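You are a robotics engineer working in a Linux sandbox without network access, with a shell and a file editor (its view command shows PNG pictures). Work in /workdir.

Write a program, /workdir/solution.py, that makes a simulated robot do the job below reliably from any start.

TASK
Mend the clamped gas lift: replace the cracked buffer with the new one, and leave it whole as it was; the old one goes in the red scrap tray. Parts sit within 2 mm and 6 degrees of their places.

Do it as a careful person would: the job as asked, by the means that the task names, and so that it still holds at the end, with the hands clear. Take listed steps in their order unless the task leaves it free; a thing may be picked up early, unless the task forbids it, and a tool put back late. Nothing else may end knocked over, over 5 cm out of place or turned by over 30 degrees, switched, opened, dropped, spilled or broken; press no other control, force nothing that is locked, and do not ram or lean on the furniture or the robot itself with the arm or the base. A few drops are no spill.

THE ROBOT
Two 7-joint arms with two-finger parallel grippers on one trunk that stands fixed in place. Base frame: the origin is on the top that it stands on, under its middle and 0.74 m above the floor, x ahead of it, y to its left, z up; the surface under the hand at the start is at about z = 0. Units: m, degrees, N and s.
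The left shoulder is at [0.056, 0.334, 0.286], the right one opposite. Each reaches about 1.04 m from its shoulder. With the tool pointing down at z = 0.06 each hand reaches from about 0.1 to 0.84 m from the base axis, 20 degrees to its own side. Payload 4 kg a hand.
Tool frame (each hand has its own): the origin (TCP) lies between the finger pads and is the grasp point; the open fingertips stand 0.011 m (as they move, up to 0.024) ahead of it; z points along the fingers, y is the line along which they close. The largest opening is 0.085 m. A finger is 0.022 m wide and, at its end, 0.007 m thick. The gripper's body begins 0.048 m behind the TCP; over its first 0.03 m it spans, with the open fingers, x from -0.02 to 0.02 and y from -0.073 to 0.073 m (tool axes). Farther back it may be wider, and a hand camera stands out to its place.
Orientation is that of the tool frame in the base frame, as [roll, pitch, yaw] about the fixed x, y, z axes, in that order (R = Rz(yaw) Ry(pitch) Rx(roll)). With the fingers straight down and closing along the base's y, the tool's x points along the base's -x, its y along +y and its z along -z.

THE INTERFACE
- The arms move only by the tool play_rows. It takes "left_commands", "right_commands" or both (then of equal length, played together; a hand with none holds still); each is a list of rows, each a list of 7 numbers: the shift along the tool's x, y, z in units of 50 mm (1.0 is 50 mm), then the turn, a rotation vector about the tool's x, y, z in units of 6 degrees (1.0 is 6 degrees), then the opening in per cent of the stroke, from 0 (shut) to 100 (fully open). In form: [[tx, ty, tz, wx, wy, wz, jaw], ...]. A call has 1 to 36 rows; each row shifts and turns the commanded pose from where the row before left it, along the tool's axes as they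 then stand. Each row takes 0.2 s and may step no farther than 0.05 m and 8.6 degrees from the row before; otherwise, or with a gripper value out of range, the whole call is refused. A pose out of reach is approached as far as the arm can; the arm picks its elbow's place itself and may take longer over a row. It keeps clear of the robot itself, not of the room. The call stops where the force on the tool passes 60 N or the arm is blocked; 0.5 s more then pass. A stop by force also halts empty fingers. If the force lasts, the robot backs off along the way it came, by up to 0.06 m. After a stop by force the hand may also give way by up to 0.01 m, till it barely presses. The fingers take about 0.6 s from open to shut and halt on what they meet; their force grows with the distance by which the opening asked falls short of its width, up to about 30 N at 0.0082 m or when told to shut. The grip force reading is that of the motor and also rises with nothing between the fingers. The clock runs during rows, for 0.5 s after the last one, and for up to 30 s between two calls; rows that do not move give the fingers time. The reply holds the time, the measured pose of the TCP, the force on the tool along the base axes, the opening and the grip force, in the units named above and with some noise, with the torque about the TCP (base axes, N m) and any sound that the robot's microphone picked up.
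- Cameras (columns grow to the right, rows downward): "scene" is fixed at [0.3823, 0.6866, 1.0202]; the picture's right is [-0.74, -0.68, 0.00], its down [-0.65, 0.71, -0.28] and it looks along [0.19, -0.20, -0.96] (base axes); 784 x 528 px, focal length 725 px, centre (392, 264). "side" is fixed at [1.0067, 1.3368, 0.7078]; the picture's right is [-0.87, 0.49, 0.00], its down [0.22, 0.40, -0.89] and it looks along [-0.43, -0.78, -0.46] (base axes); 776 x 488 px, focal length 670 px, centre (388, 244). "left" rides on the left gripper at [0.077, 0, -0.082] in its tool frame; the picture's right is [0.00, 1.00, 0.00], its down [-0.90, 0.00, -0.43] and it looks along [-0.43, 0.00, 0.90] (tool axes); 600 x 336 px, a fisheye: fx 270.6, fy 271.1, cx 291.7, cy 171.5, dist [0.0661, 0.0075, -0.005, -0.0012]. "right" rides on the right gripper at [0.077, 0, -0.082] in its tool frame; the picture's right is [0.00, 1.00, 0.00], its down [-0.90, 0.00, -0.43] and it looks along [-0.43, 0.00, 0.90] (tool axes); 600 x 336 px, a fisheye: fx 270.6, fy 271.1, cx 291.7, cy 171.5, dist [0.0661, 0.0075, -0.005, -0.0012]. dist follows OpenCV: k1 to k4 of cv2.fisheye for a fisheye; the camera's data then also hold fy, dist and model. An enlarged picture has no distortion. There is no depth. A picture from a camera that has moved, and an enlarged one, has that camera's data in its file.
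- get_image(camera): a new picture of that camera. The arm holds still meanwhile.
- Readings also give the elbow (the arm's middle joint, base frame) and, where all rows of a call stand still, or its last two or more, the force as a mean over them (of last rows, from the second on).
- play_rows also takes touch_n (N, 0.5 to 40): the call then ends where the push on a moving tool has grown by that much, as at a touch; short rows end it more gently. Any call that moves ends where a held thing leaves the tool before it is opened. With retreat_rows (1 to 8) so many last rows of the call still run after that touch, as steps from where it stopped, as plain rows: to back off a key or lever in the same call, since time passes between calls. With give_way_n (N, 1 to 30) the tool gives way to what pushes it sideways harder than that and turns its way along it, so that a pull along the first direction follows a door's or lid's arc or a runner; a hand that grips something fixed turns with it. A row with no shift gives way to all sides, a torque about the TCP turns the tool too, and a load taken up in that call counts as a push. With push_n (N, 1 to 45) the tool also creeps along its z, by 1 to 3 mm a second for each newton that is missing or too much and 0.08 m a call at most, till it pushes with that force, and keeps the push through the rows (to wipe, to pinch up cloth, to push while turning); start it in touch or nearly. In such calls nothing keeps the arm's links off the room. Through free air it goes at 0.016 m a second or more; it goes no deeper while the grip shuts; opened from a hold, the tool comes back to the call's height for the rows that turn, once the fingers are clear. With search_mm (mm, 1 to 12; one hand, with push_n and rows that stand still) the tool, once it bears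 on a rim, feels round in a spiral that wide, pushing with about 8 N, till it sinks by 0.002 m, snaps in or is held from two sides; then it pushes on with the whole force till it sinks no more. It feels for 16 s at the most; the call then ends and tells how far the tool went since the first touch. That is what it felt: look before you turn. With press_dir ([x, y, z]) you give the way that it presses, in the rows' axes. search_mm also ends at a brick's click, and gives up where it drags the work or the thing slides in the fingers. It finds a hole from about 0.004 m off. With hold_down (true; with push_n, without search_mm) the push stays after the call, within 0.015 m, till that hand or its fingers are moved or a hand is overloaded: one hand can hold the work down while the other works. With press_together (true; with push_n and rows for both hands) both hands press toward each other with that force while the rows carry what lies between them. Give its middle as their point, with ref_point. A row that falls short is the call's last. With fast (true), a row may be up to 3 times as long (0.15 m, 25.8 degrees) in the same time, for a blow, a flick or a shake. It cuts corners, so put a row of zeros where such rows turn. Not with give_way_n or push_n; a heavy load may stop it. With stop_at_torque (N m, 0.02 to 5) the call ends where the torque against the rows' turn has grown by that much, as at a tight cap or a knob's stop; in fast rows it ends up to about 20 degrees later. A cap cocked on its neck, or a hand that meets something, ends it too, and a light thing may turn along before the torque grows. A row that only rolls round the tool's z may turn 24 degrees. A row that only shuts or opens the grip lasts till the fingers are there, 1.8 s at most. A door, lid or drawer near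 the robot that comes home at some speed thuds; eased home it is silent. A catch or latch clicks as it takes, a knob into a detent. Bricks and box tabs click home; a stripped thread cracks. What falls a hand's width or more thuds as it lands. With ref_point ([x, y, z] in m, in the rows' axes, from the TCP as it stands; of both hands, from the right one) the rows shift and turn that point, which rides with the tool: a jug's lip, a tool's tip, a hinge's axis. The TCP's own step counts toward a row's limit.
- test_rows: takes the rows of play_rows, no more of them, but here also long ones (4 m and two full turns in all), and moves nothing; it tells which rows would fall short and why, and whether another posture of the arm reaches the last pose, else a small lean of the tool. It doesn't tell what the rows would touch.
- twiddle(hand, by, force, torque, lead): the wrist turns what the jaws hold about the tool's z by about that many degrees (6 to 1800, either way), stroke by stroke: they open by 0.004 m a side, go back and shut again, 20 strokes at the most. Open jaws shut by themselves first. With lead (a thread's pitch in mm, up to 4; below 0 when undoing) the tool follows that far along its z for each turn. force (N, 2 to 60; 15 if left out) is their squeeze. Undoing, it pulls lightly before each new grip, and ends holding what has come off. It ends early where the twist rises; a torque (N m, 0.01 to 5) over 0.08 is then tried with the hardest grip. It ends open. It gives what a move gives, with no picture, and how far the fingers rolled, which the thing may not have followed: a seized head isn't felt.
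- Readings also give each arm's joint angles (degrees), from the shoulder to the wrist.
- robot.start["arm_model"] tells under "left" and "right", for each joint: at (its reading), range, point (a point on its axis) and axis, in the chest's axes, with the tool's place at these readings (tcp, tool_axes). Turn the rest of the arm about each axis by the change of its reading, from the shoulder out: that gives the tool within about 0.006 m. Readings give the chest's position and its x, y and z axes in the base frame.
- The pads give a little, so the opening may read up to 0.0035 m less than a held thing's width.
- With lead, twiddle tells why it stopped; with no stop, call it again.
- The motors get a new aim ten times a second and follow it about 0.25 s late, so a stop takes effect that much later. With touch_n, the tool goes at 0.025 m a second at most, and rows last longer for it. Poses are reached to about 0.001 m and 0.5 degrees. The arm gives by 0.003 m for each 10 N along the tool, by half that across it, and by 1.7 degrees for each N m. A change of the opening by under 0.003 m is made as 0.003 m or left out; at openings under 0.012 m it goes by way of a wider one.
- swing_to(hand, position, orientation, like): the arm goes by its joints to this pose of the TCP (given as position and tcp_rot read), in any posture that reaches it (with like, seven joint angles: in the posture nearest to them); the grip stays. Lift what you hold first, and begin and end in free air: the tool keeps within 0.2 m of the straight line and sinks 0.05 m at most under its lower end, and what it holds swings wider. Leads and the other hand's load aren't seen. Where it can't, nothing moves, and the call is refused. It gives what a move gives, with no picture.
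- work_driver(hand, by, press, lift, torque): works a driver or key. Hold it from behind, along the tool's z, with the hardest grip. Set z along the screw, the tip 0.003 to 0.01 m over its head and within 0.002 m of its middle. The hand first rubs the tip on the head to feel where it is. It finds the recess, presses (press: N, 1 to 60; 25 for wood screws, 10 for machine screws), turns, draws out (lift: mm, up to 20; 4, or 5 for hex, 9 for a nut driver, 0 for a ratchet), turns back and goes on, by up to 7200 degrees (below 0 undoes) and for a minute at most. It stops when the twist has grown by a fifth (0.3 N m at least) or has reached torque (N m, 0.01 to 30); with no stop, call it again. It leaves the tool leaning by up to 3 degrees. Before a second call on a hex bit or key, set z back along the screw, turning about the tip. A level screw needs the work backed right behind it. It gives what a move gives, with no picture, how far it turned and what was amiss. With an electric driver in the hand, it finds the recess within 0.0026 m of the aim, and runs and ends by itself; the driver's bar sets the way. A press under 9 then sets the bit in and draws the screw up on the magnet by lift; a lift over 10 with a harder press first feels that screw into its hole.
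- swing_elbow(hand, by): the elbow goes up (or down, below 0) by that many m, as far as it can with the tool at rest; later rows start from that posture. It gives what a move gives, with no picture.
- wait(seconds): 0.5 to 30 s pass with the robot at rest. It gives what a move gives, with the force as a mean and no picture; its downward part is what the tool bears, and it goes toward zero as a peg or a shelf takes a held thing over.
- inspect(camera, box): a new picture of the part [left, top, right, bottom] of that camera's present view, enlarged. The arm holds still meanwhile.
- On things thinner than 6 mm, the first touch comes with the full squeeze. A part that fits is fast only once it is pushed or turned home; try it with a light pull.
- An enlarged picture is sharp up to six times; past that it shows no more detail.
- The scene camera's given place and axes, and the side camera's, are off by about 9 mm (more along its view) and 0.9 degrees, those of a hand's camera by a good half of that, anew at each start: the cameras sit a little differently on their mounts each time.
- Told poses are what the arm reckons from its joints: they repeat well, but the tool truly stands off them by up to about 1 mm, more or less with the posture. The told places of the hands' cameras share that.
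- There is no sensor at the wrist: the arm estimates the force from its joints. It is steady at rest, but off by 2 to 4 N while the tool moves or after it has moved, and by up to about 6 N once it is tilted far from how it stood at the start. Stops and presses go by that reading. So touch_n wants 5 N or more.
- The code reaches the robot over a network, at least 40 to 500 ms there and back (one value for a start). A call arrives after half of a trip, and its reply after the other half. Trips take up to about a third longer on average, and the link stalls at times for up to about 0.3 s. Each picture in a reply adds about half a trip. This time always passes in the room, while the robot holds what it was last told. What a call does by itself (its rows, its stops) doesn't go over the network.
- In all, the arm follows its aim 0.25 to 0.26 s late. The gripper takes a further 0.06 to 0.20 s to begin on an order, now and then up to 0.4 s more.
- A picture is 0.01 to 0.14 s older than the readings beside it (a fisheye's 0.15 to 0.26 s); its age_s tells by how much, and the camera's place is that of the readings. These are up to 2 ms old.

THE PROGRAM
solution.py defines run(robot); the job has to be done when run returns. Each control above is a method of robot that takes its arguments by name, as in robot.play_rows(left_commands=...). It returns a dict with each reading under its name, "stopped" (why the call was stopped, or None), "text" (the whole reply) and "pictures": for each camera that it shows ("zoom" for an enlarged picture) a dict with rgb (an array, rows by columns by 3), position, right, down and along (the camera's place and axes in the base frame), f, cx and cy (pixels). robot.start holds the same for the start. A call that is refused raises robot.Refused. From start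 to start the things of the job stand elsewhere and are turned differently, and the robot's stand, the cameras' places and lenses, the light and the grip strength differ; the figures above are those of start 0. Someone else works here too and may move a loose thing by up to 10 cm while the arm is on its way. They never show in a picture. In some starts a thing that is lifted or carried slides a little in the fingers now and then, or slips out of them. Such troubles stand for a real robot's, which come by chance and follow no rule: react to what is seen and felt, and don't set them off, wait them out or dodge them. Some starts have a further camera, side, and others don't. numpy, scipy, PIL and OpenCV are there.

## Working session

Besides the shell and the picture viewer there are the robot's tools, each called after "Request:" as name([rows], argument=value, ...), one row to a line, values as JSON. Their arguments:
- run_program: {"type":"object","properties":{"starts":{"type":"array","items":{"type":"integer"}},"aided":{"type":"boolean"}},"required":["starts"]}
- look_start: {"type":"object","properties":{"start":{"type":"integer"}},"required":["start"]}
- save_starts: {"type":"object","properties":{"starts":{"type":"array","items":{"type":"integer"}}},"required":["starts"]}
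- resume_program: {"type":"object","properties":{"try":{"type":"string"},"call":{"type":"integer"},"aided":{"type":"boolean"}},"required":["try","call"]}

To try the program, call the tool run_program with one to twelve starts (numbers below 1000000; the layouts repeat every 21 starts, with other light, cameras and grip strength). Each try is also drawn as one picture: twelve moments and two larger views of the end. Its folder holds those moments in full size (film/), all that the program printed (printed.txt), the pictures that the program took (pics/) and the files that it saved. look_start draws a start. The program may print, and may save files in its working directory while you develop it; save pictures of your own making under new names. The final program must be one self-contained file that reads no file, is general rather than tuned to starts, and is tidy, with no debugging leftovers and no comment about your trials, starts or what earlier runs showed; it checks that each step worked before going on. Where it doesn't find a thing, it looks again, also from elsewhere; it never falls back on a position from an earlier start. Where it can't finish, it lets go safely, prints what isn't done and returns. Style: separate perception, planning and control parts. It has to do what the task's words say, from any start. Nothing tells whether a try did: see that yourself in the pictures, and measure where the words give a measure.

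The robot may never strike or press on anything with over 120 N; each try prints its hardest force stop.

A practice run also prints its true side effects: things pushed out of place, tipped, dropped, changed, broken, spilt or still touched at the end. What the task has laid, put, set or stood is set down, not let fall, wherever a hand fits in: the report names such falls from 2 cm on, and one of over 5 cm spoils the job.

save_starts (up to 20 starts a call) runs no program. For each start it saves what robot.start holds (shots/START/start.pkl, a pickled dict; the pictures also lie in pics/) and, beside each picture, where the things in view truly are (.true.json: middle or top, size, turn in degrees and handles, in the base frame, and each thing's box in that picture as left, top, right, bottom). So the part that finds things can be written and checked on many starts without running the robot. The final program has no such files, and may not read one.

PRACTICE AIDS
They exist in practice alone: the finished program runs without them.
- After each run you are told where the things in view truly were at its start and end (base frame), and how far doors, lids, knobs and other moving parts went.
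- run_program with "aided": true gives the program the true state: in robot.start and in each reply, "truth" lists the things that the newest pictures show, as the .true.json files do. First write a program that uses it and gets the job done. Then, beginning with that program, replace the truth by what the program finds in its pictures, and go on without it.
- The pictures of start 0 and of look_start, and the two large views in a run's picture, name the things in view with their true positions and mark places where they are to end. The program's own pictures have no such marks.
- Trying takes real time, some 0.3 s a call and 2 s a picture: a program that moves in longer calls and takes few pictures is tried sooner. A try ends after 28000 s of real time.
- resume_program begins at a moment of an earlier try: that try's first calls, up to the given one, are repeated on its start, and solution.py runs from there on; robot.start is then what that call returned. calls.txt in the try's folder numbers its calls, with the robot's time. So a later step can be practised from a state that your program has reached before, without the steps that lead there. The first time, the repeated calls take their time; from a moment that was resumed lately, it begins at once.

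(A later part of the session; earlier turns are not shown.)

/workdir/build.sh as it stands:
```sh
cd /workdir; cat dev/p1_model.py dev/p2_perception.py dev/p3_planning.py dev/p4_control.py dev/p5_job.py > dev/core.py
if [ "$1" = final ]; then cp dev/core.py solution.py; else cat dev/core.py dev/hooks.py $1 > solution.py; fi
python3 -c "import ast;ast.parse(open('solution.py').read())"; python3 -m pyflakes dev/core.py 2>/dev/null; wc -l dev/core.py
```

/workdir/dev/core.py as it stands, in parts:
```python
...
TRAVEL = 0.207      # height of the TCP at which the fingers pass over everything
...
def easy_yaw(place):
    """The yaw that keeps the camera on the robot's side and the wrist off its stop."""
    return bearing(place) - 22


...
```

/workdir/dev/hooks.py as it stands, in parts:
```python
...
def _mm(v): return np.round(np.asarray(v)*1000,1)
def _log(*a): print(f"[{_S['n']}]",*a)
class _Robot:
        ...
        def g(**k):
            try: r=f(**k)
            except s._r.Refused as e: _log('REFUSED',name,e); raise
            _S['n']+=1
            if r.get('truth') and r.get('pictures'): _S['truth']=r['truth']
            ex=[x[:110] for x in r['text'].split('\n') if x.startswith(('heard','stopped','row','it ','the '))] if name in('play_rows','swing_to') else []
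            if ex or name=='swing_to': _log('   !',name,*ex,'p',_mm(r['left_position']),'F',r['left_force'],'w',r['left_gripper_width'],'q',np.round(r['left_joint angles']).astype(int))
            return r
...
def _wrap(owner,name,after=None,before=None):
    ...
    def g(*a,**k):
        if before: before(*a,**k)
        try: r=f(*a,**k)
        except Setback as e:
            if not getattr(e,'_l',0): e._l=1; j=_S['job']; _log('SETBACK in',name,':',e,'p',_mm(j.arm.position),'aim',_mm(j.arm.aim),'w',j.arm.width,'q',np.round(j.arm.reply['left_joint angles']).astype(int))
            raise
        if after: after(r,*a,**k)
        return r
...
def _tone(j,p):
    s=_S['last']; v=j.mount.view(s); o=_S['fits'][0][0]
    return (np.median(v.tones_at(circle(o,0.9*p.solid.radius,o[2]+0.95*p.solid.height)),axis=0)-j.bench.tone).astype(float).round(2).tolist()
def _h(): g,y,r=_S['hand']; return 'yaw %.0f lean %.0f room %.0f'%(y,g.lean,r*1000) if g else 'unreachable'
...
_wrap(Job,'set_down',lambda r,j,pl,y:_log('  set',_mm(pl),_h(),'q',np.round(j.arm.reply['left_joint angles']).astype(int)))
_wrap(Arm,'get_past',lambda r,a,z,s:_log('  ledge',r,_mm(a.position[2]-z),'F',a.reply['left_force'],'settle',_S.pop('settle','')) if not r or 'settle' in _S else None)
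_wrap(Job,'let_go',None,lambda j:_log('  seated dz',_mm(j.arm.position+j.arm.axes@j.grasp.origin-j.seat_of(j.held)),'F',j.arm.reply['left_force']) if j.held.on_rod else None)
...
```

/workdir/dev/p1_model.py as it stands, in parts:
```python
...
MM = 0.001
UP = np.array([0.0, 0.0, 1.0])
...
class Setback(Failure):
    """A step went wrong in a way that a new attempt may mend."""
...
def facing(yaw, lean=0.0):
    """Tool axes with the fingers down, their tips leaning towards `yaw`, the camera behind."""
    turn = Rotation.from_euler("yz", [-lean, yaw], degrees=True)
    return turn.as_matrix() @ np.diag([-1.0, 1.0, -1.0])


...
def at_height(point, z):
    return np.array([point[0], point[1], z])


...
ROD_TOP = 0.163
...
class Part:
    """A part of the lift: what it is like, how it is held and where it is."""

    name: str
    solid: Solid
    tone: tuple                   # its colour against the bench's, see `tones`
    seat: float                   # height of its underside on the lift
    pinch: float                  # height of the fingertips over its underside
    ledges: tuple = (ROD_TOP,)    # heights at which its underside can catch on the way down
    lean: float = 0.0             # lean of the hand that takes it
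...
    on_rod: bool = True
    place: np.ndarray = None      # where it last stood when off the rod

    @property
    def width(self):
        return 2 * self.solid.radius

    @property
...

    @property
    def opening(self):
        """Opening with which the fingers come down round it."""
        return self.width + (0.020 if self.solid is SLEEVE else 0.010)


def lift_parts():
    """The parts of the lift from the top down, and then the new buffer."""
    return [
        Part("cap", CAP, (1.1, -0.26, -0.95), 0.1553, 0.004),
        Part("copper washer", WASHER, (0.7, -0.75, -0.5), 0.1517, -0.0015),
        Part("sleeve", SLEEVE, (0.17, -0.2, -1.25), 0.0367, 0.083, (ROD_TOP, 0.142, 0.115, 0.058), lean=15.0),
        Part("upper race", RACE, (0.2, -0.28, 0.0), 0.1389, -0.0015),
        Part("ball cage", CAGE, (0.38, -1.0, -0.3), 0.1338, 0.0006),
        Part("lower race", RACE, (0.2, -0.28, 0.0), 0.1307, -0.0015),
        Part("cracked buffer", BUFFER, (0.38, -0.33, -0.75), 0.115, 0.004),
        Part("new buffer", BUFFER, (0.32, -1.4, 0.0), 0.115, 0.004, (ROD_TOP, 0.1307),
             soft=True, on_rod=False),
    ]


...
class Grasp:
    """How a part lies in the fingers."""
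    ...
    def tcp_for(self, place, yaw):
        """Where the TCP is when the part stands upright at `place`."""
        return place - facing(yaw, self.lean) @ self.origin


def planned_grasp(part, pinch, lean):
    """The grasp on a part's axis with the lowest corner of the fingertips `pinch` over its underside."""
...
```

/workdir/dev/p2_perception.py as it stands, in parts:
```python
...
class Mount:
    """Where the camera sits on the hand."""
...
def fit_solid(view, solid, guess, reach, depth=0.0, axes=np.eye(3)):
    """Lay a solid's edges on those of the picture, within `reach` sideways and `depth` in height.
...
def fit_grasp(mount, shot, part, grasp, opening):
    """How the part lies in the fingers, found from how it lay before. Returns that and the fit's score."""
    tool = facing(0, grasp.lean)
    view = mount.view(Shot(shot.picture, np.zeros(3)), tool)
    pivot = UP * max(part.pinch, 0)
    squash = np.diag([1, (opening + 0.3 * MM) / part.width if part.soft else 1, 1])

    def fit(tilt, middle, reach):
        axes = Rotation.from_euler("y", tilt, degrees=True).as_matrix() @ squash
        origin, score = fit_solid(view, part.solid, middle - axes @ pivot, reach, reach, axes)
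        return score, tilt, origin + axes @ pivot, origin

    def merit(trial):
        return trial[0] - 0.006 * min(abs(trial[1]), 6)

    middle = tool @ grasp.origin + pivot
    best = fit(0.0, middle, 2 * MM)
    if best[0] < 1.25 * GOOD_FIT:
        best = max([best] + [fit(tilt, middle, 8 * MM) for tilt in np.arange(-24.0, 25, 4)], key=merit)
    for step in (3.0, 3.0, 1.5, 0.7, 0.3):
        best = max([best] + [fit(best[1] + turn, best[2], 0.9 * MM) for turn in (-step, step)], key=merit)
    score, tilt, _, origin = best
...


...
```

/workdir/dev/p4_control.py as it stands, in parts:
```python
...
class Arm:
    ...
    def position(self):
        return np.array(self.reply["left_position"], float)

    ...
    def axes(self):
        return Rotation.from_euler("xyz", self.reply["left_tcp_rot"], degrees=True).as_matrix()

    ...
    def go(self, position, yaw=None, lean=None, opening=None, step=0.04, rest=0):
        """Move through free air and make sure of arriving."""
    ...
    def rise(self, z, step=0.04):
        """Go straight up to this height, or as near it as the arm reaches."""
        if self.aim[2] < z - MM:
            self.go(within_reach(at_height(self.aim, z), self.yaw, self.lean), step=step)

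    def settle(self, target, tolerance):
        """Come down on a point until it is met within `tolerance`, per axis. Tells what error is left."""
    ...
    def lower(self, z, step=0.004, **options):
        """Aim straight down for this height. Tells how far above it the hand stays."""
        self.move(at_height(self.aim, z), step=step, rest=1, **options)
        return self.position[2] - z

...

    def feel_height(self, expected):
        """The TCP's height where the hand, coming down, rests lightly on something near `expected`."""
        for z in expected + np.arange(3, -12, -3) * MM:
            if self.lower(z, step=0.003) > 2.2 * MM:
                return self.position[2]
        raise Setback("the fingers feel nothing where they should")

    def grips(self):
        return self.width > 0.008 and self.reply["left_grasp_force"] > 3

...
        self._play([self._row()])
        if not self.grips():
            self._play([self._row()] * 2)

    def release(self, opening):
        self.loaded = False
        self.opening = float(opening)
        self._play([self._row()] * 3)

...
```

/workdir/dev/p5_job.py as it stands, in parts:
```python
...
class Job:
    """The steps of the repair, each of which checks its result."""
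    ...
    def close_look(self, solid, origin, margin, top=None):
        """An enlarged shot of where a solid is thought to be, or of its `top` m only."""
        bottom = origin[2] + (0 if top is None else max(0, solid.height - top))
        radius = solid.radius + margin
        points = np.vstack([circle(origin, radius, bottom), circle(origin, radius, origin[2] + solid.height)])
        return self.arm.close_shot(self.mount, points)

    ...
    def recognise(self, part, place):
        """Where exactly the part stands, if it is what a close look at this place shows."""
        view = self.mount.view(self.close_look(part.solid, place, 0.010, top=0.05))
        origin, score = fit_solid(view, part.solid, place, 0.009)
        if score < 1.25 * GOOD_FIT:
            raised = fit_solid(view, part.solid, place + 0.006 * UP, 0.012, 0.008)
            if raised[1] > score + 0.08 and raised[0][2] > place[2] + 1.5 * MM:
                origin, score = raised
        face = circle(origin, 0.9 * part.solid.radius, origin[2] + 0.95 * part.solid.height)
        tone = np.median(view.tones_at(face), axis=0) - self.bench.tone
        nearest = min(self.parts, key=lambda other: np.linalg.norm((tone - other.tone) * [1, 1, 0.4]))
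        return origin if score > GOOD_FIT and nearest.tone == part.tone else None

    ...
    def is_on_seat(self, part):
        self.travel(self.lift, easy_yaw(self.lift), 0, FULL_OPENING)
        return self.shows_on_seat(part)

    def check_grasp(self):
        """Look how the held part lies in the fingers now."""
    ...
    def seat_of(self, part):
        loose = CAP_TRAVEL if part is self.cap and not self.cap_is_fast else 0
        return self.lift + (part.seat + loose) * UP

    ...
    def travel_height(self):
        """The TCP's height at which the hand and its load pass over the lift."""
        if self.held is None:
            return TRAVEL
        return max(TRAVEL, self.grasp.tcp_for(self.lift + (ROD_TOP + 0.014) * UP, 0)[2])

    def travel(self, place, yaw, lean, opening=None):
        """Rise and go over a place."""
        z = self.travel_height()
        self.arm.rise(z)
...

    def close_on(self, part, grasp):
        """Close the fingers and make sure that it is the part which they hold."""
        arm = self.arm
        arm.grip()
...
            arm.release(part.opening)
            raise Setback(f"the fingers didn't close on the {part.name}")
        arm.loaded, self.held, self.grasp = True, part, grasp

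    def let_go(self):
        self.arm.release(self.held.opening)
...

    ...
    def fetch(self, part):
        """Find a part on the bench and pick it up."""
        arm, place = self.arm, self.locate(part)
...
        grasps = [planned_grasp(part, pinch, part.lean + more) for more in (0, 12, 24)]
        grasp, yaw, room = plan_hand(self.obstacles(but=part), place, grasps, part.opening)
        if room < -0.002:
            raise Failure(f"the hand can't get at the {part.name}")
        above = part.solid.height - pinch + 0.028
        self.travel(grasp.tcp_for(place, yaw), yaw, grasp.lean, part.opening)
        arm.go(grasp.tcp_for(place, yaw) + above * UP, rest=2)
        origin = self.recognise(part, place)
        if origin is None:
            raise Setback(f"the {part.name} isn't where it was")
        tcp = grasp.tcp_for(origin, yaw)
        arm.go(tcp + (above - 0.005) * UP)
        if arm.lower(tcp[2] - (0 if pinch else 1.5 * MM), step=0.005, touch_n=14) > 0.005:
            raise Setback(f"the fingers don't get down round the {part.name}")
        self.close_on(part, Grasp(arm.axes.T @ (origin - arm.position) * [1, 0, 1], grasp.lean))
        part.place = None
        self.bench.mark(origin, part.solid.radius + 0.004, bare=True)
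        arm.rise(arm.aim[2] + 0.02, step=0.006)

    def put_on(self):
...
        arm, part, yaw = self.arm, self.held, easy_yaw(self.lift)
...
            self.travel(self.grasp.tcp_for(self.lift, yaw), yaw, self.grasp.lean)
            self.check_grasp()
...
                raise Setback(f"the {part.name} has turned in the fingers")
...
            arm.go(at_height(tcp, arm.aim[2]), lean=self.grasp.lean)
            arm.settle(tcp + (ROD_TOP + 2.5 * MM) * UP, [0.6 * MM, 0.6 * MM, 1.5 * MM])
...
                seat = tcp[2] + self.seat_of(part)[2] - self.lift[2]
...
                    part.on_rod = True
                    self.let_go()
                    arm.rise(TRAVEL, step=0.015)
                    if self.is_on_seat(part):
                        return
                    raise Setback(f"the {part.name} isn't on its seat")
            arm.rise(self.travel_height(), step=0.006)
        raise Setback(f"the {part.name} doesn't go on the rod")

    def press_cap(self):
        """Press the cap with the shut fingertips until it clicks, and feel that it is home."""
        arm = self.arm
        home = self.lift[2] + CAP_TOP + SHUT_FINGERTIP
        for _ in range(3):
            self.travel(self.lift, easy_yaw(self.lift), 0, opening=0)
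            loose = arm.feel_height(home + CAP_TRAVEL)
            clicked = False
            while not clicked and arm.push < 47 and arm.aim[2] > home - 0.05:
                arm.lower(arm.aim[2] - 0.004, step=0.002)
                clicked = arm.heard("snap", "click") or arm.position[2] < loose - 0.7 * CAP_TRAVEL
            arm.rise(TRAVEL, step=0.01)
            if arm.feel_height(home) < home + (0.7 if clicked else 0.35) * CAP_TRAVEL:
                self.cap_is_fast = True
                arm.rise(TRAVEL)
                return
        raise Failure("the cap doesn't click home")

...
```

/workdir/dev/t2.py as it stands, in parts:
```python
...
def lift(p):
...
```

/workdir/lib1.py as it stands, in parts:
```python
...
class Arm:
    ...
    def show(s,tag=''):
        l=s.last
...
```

View /workdir/tmp/a.png

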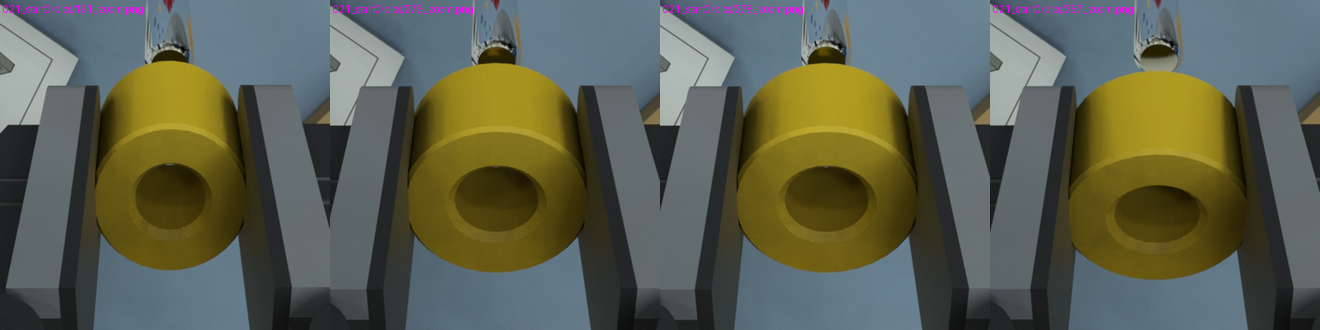

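```bash
cd /workdir; python3 - <<'EOF'
s=open('dev/p1_model.py').read()
s=s.replace('''    squeeze: float = 0.0          # opening asked for when it is gripped
''','''    soft: bool = False            # it squashes in the grip
''')
s=s.replace("squeeze=0.021, on_rod=False","soft=True, on_rod=False")
s=s.replace('''    @property
    def opening(self):''','''    @property
    def thin(self):
        return self.solid.height < 0.006

    @property
    def opening(self):''')
open('dev/p1_model.py','w').write(s)

s=open('dev/p2_perception.py').read()
s=s.replace("opening / part.width if part.squeeze else 1, 1])","(opening + 0.3 * MM) / part.width if part.soft else 1, 1])")
s=s.replace("return Grasp(tool.T @ origin, grasp.lean + tilt), score","return Grasp(tool.T @ origin * [1, 0, 1], grasp.lean + tilt), score")
open('dev/p2_perception.py','w').write(s)

s=open('dev/p4_control.py').read()
s=s.replace('''    def grip(self, opening):
        self.opening = float(opening)
''','''    def grip(self):
        self.opening = 0.0
''')
open('dev/p4_control.py','w').write(s)

s=open('dev/p5_job.py').read()
s=s.replace("arm.grip(part.squeeze)","arm.grip()")
s=s.replace("        if not (arm.grips() and -3.5 * MM < arm.width - part.width < 1.2 * MM):","        give = 9 * MM if part.soft else 3.5 * MM\n        if not (arm.grips() and -give < arm.width - part.width < 1.2 * MM):")
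s=s.replace("0.8 * part.solid.radius, origin[2]","0.9 * part.solid.radius, origin[2]")
s=s.replace("pinch = part.pinch if part.solid.height > 0.01 else 0.0","pinch = 0.0 if part.thin else part.pinch")
old=s[s.index('    def put_on(self'):s.index('    def press_cap(self')]
new='''    def put_on(self):
        """Thread the held part on the rod and lower it to its seat; where it catches, try a little aside."""
        arm, part, yaw = self.arm, self.held, easy_yaw(self.lift)
        for aside in np.array([(0, 0, 0), (0.8, 0, 0), (-0.8, 0, 0), (0, 0.8, 0), (0, -0.8, 0)]) * MM:
            self.travel(self.grasp.tcp_for(self.lift, yaw), yaw, self.grasp.lean)
            self.check_grasp()
            if not 0.5 * part.lean - 3 < self.grasp.lean < 42:
                raise Setback(f"the {part.name} has turned in the fingers")
            tcp = self.grasp.tcp_for(self.lift, yaw) + facing(yaw) @ aside
            arm.go(at_height(tcp, arm.aim[2]), lean=self.grasp.lean)
            arm.settle(tcp + (ROD_TOP + 2.5 * MM) * UP, [0.6 * MM, 0.6 * MM, 1.5 * MM])
            probe = 3.2 * MM if part.thin else 5 * MM
            if all(arm.get_past(tcp[2] + ledge, probe) for ledge in part.ledges):
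                seat = tcp[2] + self.seat_of(part)[2] - self.lift[2]
                arm.lower(seat - 1.8 * MM, step=0.005)
                if abs(arm.position[2] - seat) < 2 * MM:
                    part.on_rod = True
                    self.let_go()
                    arm.rise(TRAVEL, step=0.015)
                    if self.is_on_seat(part):
                        return
                    raise Setback(f"the {part.name} isn't on its seat")
            arm.rise(self.travel_height(), step=0.006)
        raise Setback(f"the {part.name} doesn't go on the rod")

'''
s=s.replace(old,new)
open('dev/p5_job.py','w').write(s)

s=open('dev/p4_control.py').read()
s=s.replace('''    def feel_height(self''','''    def get_past(self, z, probe):
        """Aim gently `probe` below a height at which the load may catch; tells whether it got past."""
        if self.position[2] > z + 0.008:
            self.lower(z + 0.003, step=0.006)
        self.lower(z - probe, step=0.002)
        return self.position[2] < z - 1.3 * MM

    def feel_height(self''')
open('dev/p4_control.py','w').write(s)

s=open('dev/hooks.py').read()
s=s.replace("_wrap(Job,'pass_ledge',lambda r,j,z,s:_log('  ledge',r,_mm(j.arm.position[2]-z),'F',j.arm.reply['left_force']","_wrap(Arm,'get_past',lambda r,a,z,s:_log('  ledge',r,_mm(a.position[2]-z),'F',a.reply['left_force']")
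s=s.replace("0.8*p.solid.radius","0.9*p.solid.radius")
open('dev/hooks.py','w').write(s)
EOF
sh build.sh
cat > show.sh <<'EOF'
# show.sh run-number [pattern]
D=$(ls -d runs/$1* | tail -1); echo $D; grep -v '^ *$' $D/printed.txt | cut -c1-${3:-170} | grep -E "${2:-.}"
EOF
```

```text
1332 dev/core.py
```

Request:
run_program(starts=[0,1,2], aided=true)

```text
start 0: the program ran to its end; ended at 585 s after 361 calls; force stops 0; side effects: none; picture: runs/022_start0/film.png
truly, at the start (base frame, m): new buffer middle [0.555, 0.419, 0.008], turned 96.0 degrees; outer sleeve middle [0.708, 0.508, 0.094], turned -135.0 degrees; copper washer middle [0.708, 0.508, 0.153], turned -135.0 degrees; retaining cap middle [0.708, 0.508, 0.163], turned -135.0 degrees; scrap tray top [0.606, 0.536, 0.004], turned -151.0 degrees
truly, at the end (base frame, m): new buffer middle [0.708, 0.509, 0.123], turned 176.0 degrees; outer sleeve middle [0.707, 0.509, 0.094], turned -136.0 degrees; copper washer middle [0.708, 0.509, 0.153], turned -141.0 degrees; retaining cap middle [0.708, 0.508, 0.163], turned -135.0 degrees; cracked buffer middle [0.606, 0.535, 0.012], turned 170.0 degrees; scrap tray top [0.606, 0.536, 0.004], turned -151.0 degrees; red scrap tray middle [0.606, 0.536, 0.013], turned -151.0 degrees; leaflet middle [0.712, 0.251, 0.133], turned -137.0 degrees

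start 1: the program ran to its end; ended at 112 s after 77 calls; force stops 0; side effects: gl clip is still touched; picture: runs/022_start1/film.png
truly, at the start (base frame, m): new buffer middle [0.617, 0.452, 0.008], turned -166.0 degrees; outer sleeve middle [0.708, 0.508, 0.094], turned -135.0 degrees; copper washer middle [0.708, 0.508, 0.153], turned -135.0 degrees; retaining cap middle [0.708, 0.508, 0.163], turned -135.0 degrees; scrap tray top [0.47, 0.406, 0.004], turned 114.0 degrees; red scrap tray middle [0.47, 0.406, 0.013], turned 114.0 degrees
truly, at the end (base frame, m): new buffer middle [0.617, 0.452, 0.008], turned -166.0 degrees; outer sleeve middle [0.708, 0.508, 0.094], turned -135.0 degrees; copper washer middle [0.708, 0.508, 0.153], turned -135.0 degrees; retaining cap middle [0.668, 0.519, 0.202], turned 157.0 degrees; scrap tray top [0.47, 0.406, 0.004], turned 114.0 degrees; red scrap tray middle [0.47, 0.406, 0.013], turned 114.0 degrees; leaflet middle [0.684, 0.235, 0.133], turned -130.0 degrees

start 2: the program ran to its end; ended at 618 s after 378 calls; force stops 0; side effects: none; picture: runs/022_start2/film.png
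truly, at the start (base frame, m): new buffer middle [0.615, 0.541, 0.008], turned 100.0 degrees; outer sleeve middle [0.708, 0.508, 0.094], turned -135.0 degrees; copper washer middle [0.708, 0.508, 0.153], turned -135.0 degrees; retaining cap middle [0.708, 0.508, 0.163], turned -135.0 degrees; scrap tray top [0.505, 0.464, 0.004], turned 50.0 degrees; red scrap tray middle [0.505, 0.464, 0.013], turned 50.0 degrees
truly, at the end (base frame, m): new buffer middle [0.707, 0.508, 0.123], turned 169.0 degrees; outer sleeve middle [0.707, 0.508, 0.094], turned -133.0 degrees; copper washer middle [0.708, 0.509, 0.153], turned -148.0 degrees; retaining cap middle [0.708, 0.508, 0.163], turned -124.0 degrees; cracked buffer middle [0.506, 0.463, 0.012], turned -149.0 degrees; scrap tray top [0.505, 0.464, 0.004], turned 50.0 degrees; red scrap tray middle [0.505, 0.464, 0.013], turned 50.0 degrees; leaflet middle [0.688, 0.262, 0.133], turned -132.0 degrees
```

```bash
cd /workdir; sh show.sh 022_start0 | tail -n +28; sh show.sh 022_start1; sh show.sh 022_start2 'SETBACK|RECOV|!|False|None|calls|felt|grasp|Stop'
```

```text
[112]   seat cracked buffer True [0.1 0.3] 0.44
[120]   set [513.7 374.4   0. ] yaw -152 lean 0 room 11 q [-20  42 -22 103  23  40 -43]
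[125] grip cracked buffer w 23.6 g 29.6 z 143.2 settle [0.6 0.2 0.1]/2
[128]   tray [605.7 536.4   0. ] 30 0.63
[133]   set [605.7 536.4   4. ] yaw -62 lean 0 room 12 q [ -23   51   -5   74    5   55 -101]
[136]   tray [605.7 534.4   0. ] 30 0.64
[137]   intray True [605.5 535.4   4. ] 0.58
[140]   seen new buffer [553.7 418.4   0. ] -> [554.2 419.1   0. ] [0.66] [0.31, -1.35, 0.22] | 553,418:1.21 569,358:0.49 447,434:0.47 619,392:0.38
[143]   seen new buffer [554.2 419.1   0. ] -> [554.3 418.8   0. ] [0.65] [0.31, -1.39, 0.13] | yaw -87 lean 0 room 12
[146] grip new buffer w 19.9 g 30.0 z 28.1 settle 
[150]   grasp [ 0.  -0.  27.8] -> [-0.5  0.  28.5] lean 0.0->-0.8 score 0.61 w 19.9
[154]   ledge True -5.7 F [-0.4, 1.8, -2.6] settle [ 0.1  0.1 -0.9]/2
[157]   seated dz [ 0.7  0.3 -0.7] F [-0.3, 0.9, 1.4]
[161]   seat new buffer True [-0.   0.5] 0.54
[164]   seen lower race [513.7 374.4   0. ] -> [513.5 373.9   0. ] [0.59] [0.14, -0.2, -0.13] | 513,372:0.86 445,434:0.76 499,456:0.59 571,356:0.37
[167]   seen lower race [513.5 373.9   0. ] -> [513.6 374.2   0. ] [0.61] [0.15, -0.23, -0.05] | yaw -17 lean 0 room 12
[170] grip lower race w 24.3 g 29.9 z 23.8 settle 
[174]   grasp [ 0.3  0.  23.1] -> [ 0.5  0.  23.9] lean 0.0->-0.3 score 0.55 w 24.3
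[178]   ledge True -3.8 F [2.2, 1.5, -3.0] settle [-0.  -0.   0.1]/2
[179]   seated dz [ 0.  -0.3  0.1] F [-1.9, -0.4, 2.8]
[183]   seat lower race True [-0.2  0.3] 0.49
[186]   seen ball cage [447.7 434.4   0. ] -> [447.3 434.    0. ] [0.72] [0.39, -1.09, -0.37] | 445,434:0.57 499,456:0.38
[189]   seen ball cage [447.3 434.    0. ] -> [447.6 434.3   0. ] [0.68] [0.41, -1.18, -0.42] | yaw -8 lean 0 room 12
[192] grip ball cage w 21.7 g 29.8 z 24.0 settle 
[196]   grasp [-0.2 -0.  23.4] -> [-0.5  0.  24.3] lean 0.0->-0.3 score 0.71 w 21.7
[200]   ledge True -3.3 F [1.0, 0.8, 0.5] settle [ 0.6 -0.4 -0.5]/2
[201]   seated dz [ 0.1  0.4 -0.3] F [1.0, -2.2, 2.6]
[205]   seat ball cage True [0.  0.2] 0.53
[208]   seen upper race [501.7 458.4   0. ] -> [500.5 457.7   0. ] [0.58] [0.14, -0.2, -0.14] | 499,456:0.84 571,356:0.38 503,172:0.28
[211]   seen upper race [500.5 457.7   0. ] -> [501.3 457.8   0. ] [0.62] [0.15, -0.24, -0.02] | yaw -6 lean 0 room 12
[216] SETBACK in close_on : the fingers didn't close on the upper race p [500.2 457.8  23.1] aim [501.3 457.8  22.6] w 0.0348 q [ -13   43    5  104   -6   34 -152]
[216] RECOVER upper race
[220]   seen upper race [500.5 457.7   0. ] -> None [0.01, 0.01] [0.0, 0.0, -0.02] | 529,378:0.94 571,356:0.38 505,172:0.28 429,112:0.27
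[221]   seen upper race [529.7 378.4   0. ] -> [530.5 379.3   0. ] [0.58] [0.15, -0.22, 0.03] | yaw -6 lean 0 room 12
[224]   seen upper race [530.5 379.3   0. ] -> [530.1 379.8   0. ] [0.6] [0.14, -0.21, -0.1] | 529,380:0.87 571,356:0.37 625,392:0.37 543,64:0.35
[227]   seen upper race [530.1 379.8   0. ] -> [530.8 380.    0. ] [0.61] [0.15, -0.23, -0.14] | yaw -16 lean 0 room 12
[230] grip upper race w 24.3 g 30.2 z 23.8 settle 
[234]   grasp [-0.9  0.  23.1] -> [-0.3  0.  23.6] lean 0.0->0.0 score 0.58 w 24.3
[242]   ledge True -3.2 F [0.9, 1.3, -1.8] settle [ 0.4 -0.1 -0.5]/6
[243]   seated dz [-0.1  0.3  0.3] F [0.6, -0.4, 2.0]
[247]   seat upper race True [-0.3  0.1] 0.47
[250]   seen sleeve [423.7 290.4   0. ] -> [422.8 290.5   0. ] [0.46] [0.15, -0.21, -1.27] | 427,286:1.22 577,336:0.37 587,438:0.30 461,140:0.29
[253]   seen sleeve [422.8 290.5   0. ] -> [423.2 290.7   0. ] [0.51] [0.16, -0.22, -1.04] | yaw -29 lean 15 room 12
[256] grip sleeve w 49.2 g 29.7 z 107.6 settle 
[260]   grasp [ 26.5   0.  104.1] -> [ 26.6   0.  104.3] lean 15.0->15.7 score 0.61 w 49.2
[264]   ledge True -4.2 F [-0.4, 0.2, -3.3] settle [ 0.1  0.3 -0.5]/2
[271]   seated dz [-0.   0.6 -0.2] F [0.2, 0.1, -4.3]
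[275]   seat sleeve True [-0.7  0.5] 0.51
[278]   seen copper washer [573.7 356.4   0. ] -> [573.4 356.7   0. ] [0.71] [0.66, -0.65, -0.59] | 573,356:1.08 623,392:0.38 745,662:0.37 769,632:0.34
[281]   seen copper washer [573.4 356.7   0. ] -> [573.8 356.7   0. ] [0.63] [0.65, -0.65, -0.53] | yaw -109 lean 0 room 12
[286] SETBACK in close_on : the fingers didn't close on the copper washer p [572.5 356.9  26.5] aim [573.8 356.7  22.4] w 0.038 q [ -9  48 -10  92  11  41 -76]
[286] RECOVER copper washer
[290]   seen copper washer [573.4 356.7   0. ] -> [573.1 356.9   0. ] [0.71] [0.65, -0.65, -0.6] | 571,356:1.10 623,392:0.38 737,670:0.35 747,660:0.35
[293]   seen copper washer [573.1 356.9   0. ] -> [573.3 356.9   0. ] [0.62] [0.65, -0.66, -0.59] | yaw -109 lean 0 room 12
[298] SETBACK in close_on : the fingers didn't close on the copper washer p [572.5 357.4  25.7] aim [573.3 356.9  22.4] w 0.038 q [ -9  48 -10  92  11  42 -76]
[298] RECOVER copper washer
[302]   seen copper washer [573.1 356.9   0. ] -> None [0.09, 0.1] [-0.0, -0.0, -0.11] | 591,352:1.07 623,392:0.36 743,664:0.35 769,634:0.33
[303]   seen copper washer [591.7 352.4   0. ] -> [593.4 352.6   0. ] [0.7] [0.66, -0.68, -0.57] | yaw -109 lean 0 room 12
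[306]   seen copper washer [593.4 352.6   0. ] -> [593.6 352.5   0. ] [0.63] [0.66, -0.68, -0.57] | yaw -95 lean 0 room 9
[309] grip copper washer w 27.9 g 29.6 z 24.1 settle 
[313]   grasp [ 0.3  0.  23. ] -> [-0.4  0.  23.5] lean 0.0->0.0 score 0.67 w 27.9
[317]   ledge True -2.4 F [1.1, 2.2, -0.8] settle [ 0.5 -0.2 -0.2]/2
[318]   seated dz [-0.   0.4  0.2] F [1.0, 0.1, 2.0]
[322]   seat copper washer True [0.  0.8] 0.62
[325]   seen cap [621.7 392.4   0. ] -> [622.6 392.    0. ] [0.67] [0.94, -0.19, -0.84] | 621,392:1.22 671,536:0.60 643,588:0.54 579,482:0.54
[328]   seen cap [622.6 392.    0. ] -> [622.7 392.7   0. ] [0.61] [0.93, -0.18, -0.72] | yaw -16 lean 0 room 12
[331] grip cap w 18.1 g 29.5 z 29.2 settle 
[335]   grasp [-1.8  0.  28.9] -> [-2.3  0.  29.8] lean 0.0->-0.4 score 0.60 w 18.1
[339]   ledge True -4.3 F [-0.4, 1.4, 0.3] settle [-0.2  0.2  0. ]/2
[340]   seated dz [ 0.1  0.1 -1.2] F [0.1, 0.2, 0.7]
[344]   seat cap True [-0.6  0.6] 0.60
[348]   felt 194.5 exp 194.8 F 1.7
[352]    ! play_rows heard: snap p [706.9 508.5 193.2] F [-5.5, -1.1, 19.0] w 0.0 q [ -12   58   13   35  -11   88 -154]
[356]   felt 193.5 exp 193.3 F 1.5
[359]   tray [605.7 534.4   0. ] 30 0.68
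[360]   intray True [605.  535.5   4. ] 0.58
The buffer is replaced, the lift is whole and the old buffer is in the scrap tray.
calls 361 pics 74 cpu 21 real 758
runs/022_start1
[16] calib [ 77.4  -1.  -86.9] [-0.1 -0.5  0.3] [708.  508.2   0. ] misfit 0.2
[20]   felt 193.5 exp 193.3 F 5.5
[27] tray (array([468. , 404.2,   0.2]), 110) buffer [616.  452.2   0.2] tone [-0.13, 0.13, 5.14]
[29]    ! swing_to p [702.6 510.7 222.8] F [1.9, 3.4, 0.6] w 0.0275 q [ -55   57  -70   73   45   54 -165]
[32] grip cap w 18.0 g 36.8 z 183.0 settle [ 0.3 -0.1  0. ]/2
[33]    ! play_rows heard: pop p [703.  511.  228.5] F [3.5, 4.9, -0.9] w 0.0177 q [ -53   52  -60   72   33   51 -158]
[34]    ! swing_to p [702.7 509.9 227.7] F [1.5, 5.0, -0.2] w 0.0177 q [ -34   40  -16   74  -14   47 -127]
[41] SETBACK in go : the arm doesn't get to where it should p [668.7 525.  222.2] aim [668.7 525.  222.2] w 0.0177 q [-30  74 -26   2  -3 118 -69]
[41] RECOVER cap
[47] SETBACK in go : the arm doesn't get to where it should p [668.7 525.  222.2] aim [668.7 525.  222.2] w 0.0177 q [-30  74 -26   2  -3 118 -69]
[47] RECOVER cap
[53] SETBACK in go : the arm doesn't get to where it should p [668.7 525.  222.2] aim [668.7 525.  222.2] w 0.0177 q [-30  74 -26   2  -3 118 -69]
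[53] RECOVER cap
[59] SETBACK in go : the arm doesn't get to where it should p [668.7 525.  222.2] aim [668.7 525.  222.2] w 0.0177 q [-30  74 -26   2  -3 118 -69]
[59] RECOVER cap
[65] SETBACK in go : the arm doesn't get to where it should p [668.7 525.  222.2] aim [668.7 525.  222.2] w 0.0177 q [-30  74 -26   2  -3 118 -69]
[65] RECOVER cap
[71] SETBACK in go : the arm doesn't get to where it should p [668.7 525.  222.2] aim [668.7 525.  222.2] w 0.0177 q [-30  74 -26   2  -3 118 -69]
Stopped: cap: the arm doesn't get to where it should. Not done: take off the cap; take off the copper washer; take off the sleeve; take off the upper race; take off the b
[71] RECOVER cap
[77] SETBACK in go : the arm doesn't get to where it should p [668.7 525.  222.2] aim [668.7 525.  222.2] w 0.0177 q [-30  74 -26   2  -3 118 -69]
The hand could not be withdrawn: the arm doesn't get to where it should.
calls 77 pics 11 cpu 9 real 152
runs/022_start2
[20]   felt 193.4 exp 193.3 F 6.0
[29]    ! swing_to p [702.4 509.9 222.7] F [0.3, 0.2, 0.1] w 0.0284 q [ -55   57  -70   73   44   54 -165]
[33]    ! play_rows heard: pop p [703.4 509.9 228.7] F [2.6, 0.6, -0.5] w 0.0176 q [ -52   52  -60   72   33   51 -159]
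[34]    ! swing_to p [702.1 510.5 227.7] F [0.7, -1.1, -1.7] w 0.0176 q [ -34   40  -16   74  -14   47 -127]
[59]   grasp [ 27.    0.  102.7] -> [ 26.7   0.  102.8] lean 15.0->15.3 score 0.53 w 49.7
[112]    ! swing_to p [520.  313.6 207.3] F [1.5, -0.3, -1.4] w 0.0353 q [-10  27 -17  92   9  63 105]
[130]    ! swing_to p [520.4 466.2 207.6] F [-0.1, 0.8, -0.7] w 0.0346 q [ -12   28    8   88   -4   64 -154]
[143]   grasp [-0.2  0.  27.9] -> [-0.4  0.  28.5] lean 0.0->-0.3 score 0.60 w 18.7
[169]   grasp [ 0.  -0.  22.9] -> [ 0.2  0.  23.7] lean 0.0->0.0 score 0.55 w 24.1
[195]   grasp [-1.1  0.  23.1] -> [-1.9  0.  25. ] lean 0.0->-0.7 score 0.68 w 21.2
[217]   grasp [-1.1  0.  22.9] -> [-1.3  0.  24.1] lean 0.0->-0.4 score 0.56 w 24.5
[239]   grasp [ 25.8   0.  103.7] -> [ 26.1   0.  103.7] lean 15.0->15.7 score 0.62 w 49.7
[267] SETBACK in close_on : the fingers didn't close on the copper washer p [562.3 361.8  26.2] aim [562.9 361.6  22.5] w 0.0382 q [  -6   46   -4   94    5   40 -102]
[267] RECOVER copper washer
[279] SETBACK in close_on : the fingers didn't close on the copper washer p [560.  361.8  26.3] aim [561.3 361.4  22.5] w 0.0382 q [  -6   46   -4   95    4   39 -101]
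[279] RECOVER copper washer
[291] SETBACK in close_on : the fingers didn't close on the copper washer p [558.5 361.2  26.2] aim [559.9 360.7  22.5] w 0.0382 q [  -6   46   -3   95    3   39 -100]
[291] RECOVER copper washer
[303] SETBACK in close_on : the fingers didn't close on the copper washer p [556.2 360.8  24.3] aim [557.8 360.4  22.5] w 0.0382 q [  -5   46   -2   96    3   38 -100]
[303] RECOVER copper washer
[315] SETBACK in close_on : the fingers didn't close on the copper washer p [550.8 359.2  26.3] aim [552.4 359.3  22.5] w 0.0382 q [ -5  45  -2  97   2  38 -99]
[315] RECOVER copper washer
[331]   grasp [-1.   0.  22.5] -> [-0.8  0.  23.7] lean 0.0->-0.3 score 0.67 w 27.7
[353]   grasp [-0.8 -0.  28.8] -> [-1.2  0.  30.1] lean 0.0->-0.4 score 0.55 w 17.6
[366]   felt 194.8 exp 194.9 F 1.8
[369]    ! play_rows heard: snap p [707.5 508.5 193.3] F [-1.8, -1.5, 14.0] w 0.0 q [ -11   58   17   35  -14   88 -153]
[373]   felt 193.6 exp 193.4 F 2.8
calls 378 pics 74 cpu 22 real 788
```

View /workdir/runs/022_start1/film.png

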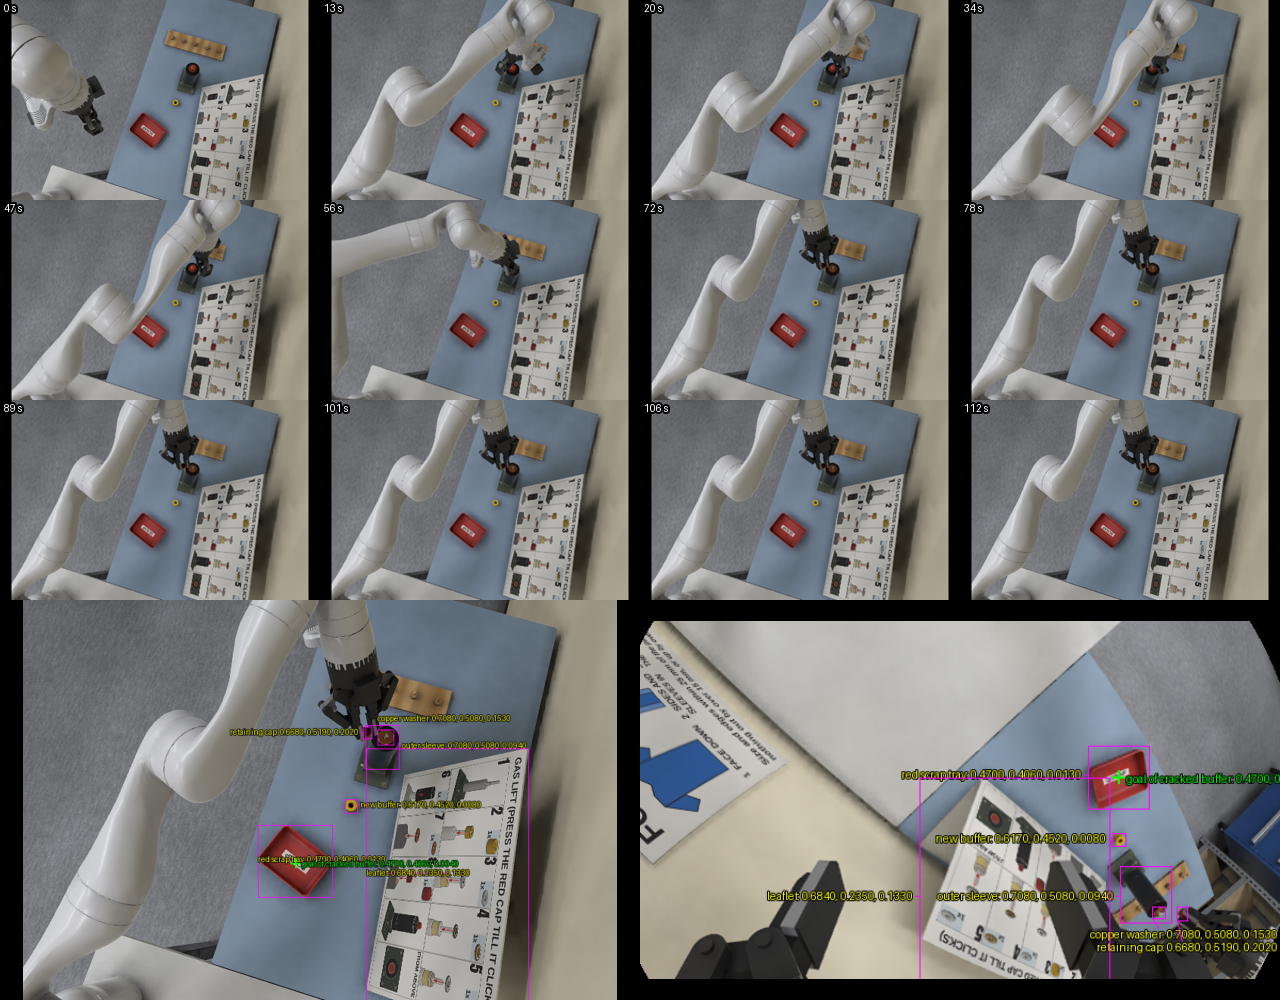

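```bash
cd /workdir; sh show.sh 022_start2 'copper' | head -8; sed -n 258,268p runs/022_start2/calls.txt | tr '\n' ';'; cat > dev/x1.py <<'EOF'


def run(robot):
    robot=_Robot(robot)
    job=Job(robot); arm=job.arm
    L=_pk.load(open('/workdir/runs/022_start2/log.pkl','rb')) if 0 else None
    job.lift=np.array([0.7078,0.5083,0.0001]); job.mount=Mount(np.array(MOUNT[0])-Mount.OFFSET,np.array(MOUNT[1]))
    part=job.parts[1]; yaw=arm.yaw; place=np.array([0.5629,0.3616,0.0001]); g=planned_grasp(part,0,0)
    for press,op in ((1.5,38),(3,38),(4.5,38),(6,38),(3,33),(4.5,33),(1.5,38),(3,38),(4.5,38),(6,38),(3,33),(4.5,33),(8,38)):
        arm.go(g.tcp_for(place,yaw)+0.025*UP,yaw,0,op*MM,rest=2)
        view=job.mount.view(job.close_look(part.solid,place,0.012)); place,sc=fit_solid(view,part.solid,place,0.012)
        tcp=g.tcp_for(place,yaw); arm.go(tcp+0.02*UP)
        arm.lower(tcp[2]-press*MM,step=0.005); z0=arm.position[2]; f0=arm.push; e=arm.axes.T@(arm.position-tcp)
        arm.grip()
        print(press,op,'sc %.2f'%sc,'e',_mm(e[:2]),'z',_mm(z0),_mm(arm.position[2]),'F',f0,arm.push,'w',_mm(arm.width))
        arm.release(0.038)
    print(' '*2500)
EOF
python3 - <<'EOF'
import pickle
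L=pickle.load(open('/workdir/runs/022_start2/log.pkl','rb'))
open('/workdir/dev/x1.py','a').write('\nMOUNT=%r\n'%([L['mount'][0].tolist(),L['mount'][1].tolist()],))
EOF
sh build.sh dev/x1.py
```

```text
runs/022_start2
[44] grip copper washer w 27.7 g 43.0 z 174.4 settle [-0.4  0.3 -0. ]/2
[259]   seen copper washer [561.8 362.1   0.1] -> [562.6 360.7   0.1] [0.72] [0.66, -0.66, -0.8] | 561,360:1.10 709,694:0.44 605,408:0.37 739,664:0.31
[262]   seen copper washer [562.6 360.7   0.1] -> [562.9 361.6   0.1] [0.66] [0.65, -0.66, -0.63] | yaw -79 lean 0 room 10
[267] SETBACK in close_on : the fingers didn't close on the copper washer p [562.3 361.8  26.2] aim [562.9 361.6  22.5] w 0.0382 q [  -6   46   -4   94    5   40 -102]
[267] RECOVER copper washer
[271]   seen copper washer [562.6 360.7   0.1] -> [561.2 360.6   0.1] [0.72] [0.66, -0.65, -0.66] | 559,360:1.09 709,694:0.44 605,408:0.38 739,664:0.30
[274]   seen copper washer [561.2 360.6   0.1] -> [561.3 361.4   0.1] [0.66] [0.66, -0.67, -0.7] | yaw -79 lean 0 room 10
258 439.5 s get_image;259 439.9 s inspect;260 443.1 s play_rows;261 444.9 s play_rows;262 445.1 s inspect;263 446.2 s play_rows;264 448.3 s play_rows;265 449.4 s play_rows;266 450.5 s play_rows;267 452.6 s play_rows;268 455.9 s play_rows;1332 dev/core.py
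```

Request:
resume_program(try="022_start2", call=262)

```text
start 2: the program ran to its end; ended at 548 s after 79 calls; force stops 0; side effects: none; picture: runs/023_start2/film.png
truly, at the start (base frame, m): new buffer middle [0.615, 0.541, 0.008], turned 100.0 degrees; outer sleeve middle [0.708, 0.508, 0.094], turned -135.0 degrees; copper washer middle [0.708, 0.508, 0.153], turned -135.0 degrees; retaining cap middle [0.708, 0.508, 0.163], turned -135.0 degrees; scrap tray top [0.505, 0.464, 0.004], turned 50.0 degrees; red scrap tray middle [0.505, 0.464, 0.013], turned 50.0 degrees
truly, at the end (base frame, m): new buffer middle [0.707, 0.508, 0.123], turned 169.0 degrees; outer sleeve middle [0.707, 0.508, 0.094], turned -133.0 degrees; copper washer middle [0.571, 0.362, 0.001], turned 134.0 degrees; retaining cap middle [0.605, 0.41, 0.007], turned -131.0 degrees; cracked buffer middle [0.506, 0.463, 0.012], turned -149.0 degrees; scrap tray top [0.505, 0.464, 0.004], turned 50.0 degrees; red scrap tray middle [0.505, 0.464, 0.013], turned 50.0 degrees; leaflet middle [0.688, 0.262, 0.133], turned -132.0 degrees
```

```bash
cd /workdir; sh show.sh 023
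```

```text
runs/023_start2
1.5 38 sc 0.65 e [ 0.3 -0.1] z 22.8 23.8 F 0.6 2.2 w 27.7
3 38 sc 0.65 e [0.3 0.2] z 22.5 23.9 F 4.8 6.0 w 27.7
4.5 38 sc 0.65 e [-0.2  0.3] z 22.5 23.7 F 8.1 9.0 w 27.7
6 38 sc 0.65 e [0.1 0.4] z 22.6 23.9 F 9.7 11.0 w 27.7
3 33 sc 0.65 e [-0.4  0.3] z 23.2 24.1 F 3.4 4.3 w 27.7
4.5 33 sc 0.65 e [-0.1  0. ] z 23.2 23.9 F 8.1 7.9 w 27.7
1.5 38 sc 0.66 e [-0.2 -0.4] z 22.6 23.9 F 1.0 1.7 w 27.7
3 38 sc 0.65 e [-0.1  0. ] z 22.6 23.7 F 4.9 6.2 w 27.7
4.5 38 sc 0.65 e [0.  0.1] z 22.8 23.7 F 7.0 8.4 w 27.7
6 38 sc 0.65 e [-0.2 -0.2] z 22.6 23.8 F 8.8 10.8 w 27.7
3 33 sc 0.65 e [-0.3 -0.2] z 23.0 23.8 F 6.1 5.7 w 27.7
4.5 33 sc 0.65 e [-0.1 -0.3] z 23.2 23.7 F 6.3 7.3 w 27.7
8 38 sc 0.66 e [ 0.4 -0.4] z 22.5 23.8 F 11.6 14.8 w 27.4
```

```bash
cd /workdir; python3 - <<'EOF'
s=open('dev/x1.py').read()
s=s.replace("    for press,op in ((1.5,38),(3,38),(4.5,38),(6,38),(3,33),(4.5,33),(1.5,38),(3,38),(4.5,38),(6,38),(3,33),(4.5,33),(8,38)):","    print(robot.start['text'])\n    for press,op in ((1.5,38),(1.5,38),(1.5,38),(0.5,38),(0,38),(4,38),(4,38),(4,38),(4,38),(4,38)):")
s=s.replace("press*MM,step=0.005)","press*MM,step=0.005,touch_n=14)").replace("'w',_mm(arm.width))","'w',_mm(arm.width),arm.reply['left_tcp_rot'])")
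open('dev/x1.py','w').write(s)
EOF
sh build.sh dev/x1.py
```

```text
1332 dev/core.py
```

Request:
resume_program(try="022_start2", call=264)

```text
start 2: the program ran to its end; ended at 525 s after 62 calls; force stops 0; side effects: none; picture: runs/024_start2/film.png
truly, at the start (base frame, m): new buffer middle [0.615, 0.541, 0.008], turned 100.0 degrees; outer sleeve middle [0.708, 0.508, 0.094], turned -135.0 degrees; copper washer middle [0.708, 0.508, 0.153], turned -135.0 degrees; retaining cap middle [0.708, 0.508, 0.163], turned -135.0 degrees; scrap tray top [0.505, 0.464, 0.004], turned 50.0 degrees; red scrap tray middle [0.505, 0.464, 0.013], turned 50.0 degrees
truly, at the end (base frame, m): outer sleeve middle [0.707, 0.508, 0.094], turned -133.0 degrees; copper washer middle [0.578, 0.363, 0.001], turned 135.0 degrees; retaining cap middle [0.605, 0.41, 0.007], turned -131.0 degrees; cracked buffer middle [0.506, 0.463, 0.012], turned -149.0 degrees; scrap tray top [0.505, 0.464, 0.004], turned 50.0 degrees; red scrap tray middle [0.505, 0.464, 0.013], turned 50.0 degrees; leaflet middle [0.688, 0.262, 0.133], turned -132.0 degrees
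```

```bash
cd /workdir; sh show.sh 024 | grep -v right
```

```text
runs/024_start2
clock: 448.3
left_position: [0.5612, 0.362, 0.0236]
left_tcp_rot: [180.0, -0.2, 101.3]
left_force: [1.8, 0.0, -0.4]
left_ft_torque: [0.17, 0.3, 0.18]
left_gripper_width: 0.0385
left_grasp_force: 0.0
left_joint angles: [-6.3, 46.4, -4.2, 94.5, 5.2, 39.3, -101.9]
left_elbow: [0.3623, 0.369, 0.5761]
left joints allow a turn about the tool's z of: [320.0, -120.0]
chest position: [0.0001, -0.0, 0.2857]
chest axes: [[1.0, 0.0, 0.0], [0.0, 1.0, 0.0], [0.0, 0.0, 1.0]]
1.5 38 sc 0.65 e [0.3 0.3] z 22.8 23.8 F 1.6 2.9 w 28.1 [-180.0, 0.2, 101.4]
1.5 38 sc 0.66 e [0.1 0.6] z 22.7 23.9 F -0.9 1.8 w 28.1 [-180.0, 0.2, 100.9]
1.5 38 sc 0.66 e [-0.4  0.2] z 22.5 23.8 F 0.1 2.1 w 28.1 [-180.0, 0.2, 101.4]
0.5 38 sc 0.66 e [0.  0.4] z 23.6 24.0 F 0.2 1.3 w 27.7 [180.0, 0.2, 101.4]
0 38 sc 0.66 e [0.1 0.2] z 24.0 26.3 F 1.0 4.4 w 0.0 [179.9, 0.2, 101.0]
4 38 sc 0.65 e [ 0.3 -0.1] z 22.6 23.8 F 3.4 7.5 w 27.7 [179.9, 0.1, 101.1]
4 38 sc 0.66 e [-0.1  0.1] z 22.6 23.8 F 5.1 7.0 w 27.7 [179.9, 0.0, 101.1]
4 38 sc 0.66 e [-0.4  0. ] z 22.4 24.0 F 4.9 6.4 w 27.7 [179.9, 0.1, 101.0]
4 38 sc 0.65 e [-0.5  0.4] z 22.4 23.9 F 6.0 7.8 w 27.7 [179.9, 0.0, 101.0]
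4 38 sc 0.66 e [0.2 0.5] z 22.4 23.8 F 3.9 6.7 w 27.7 [179.9, 0.0, 101.0]
```

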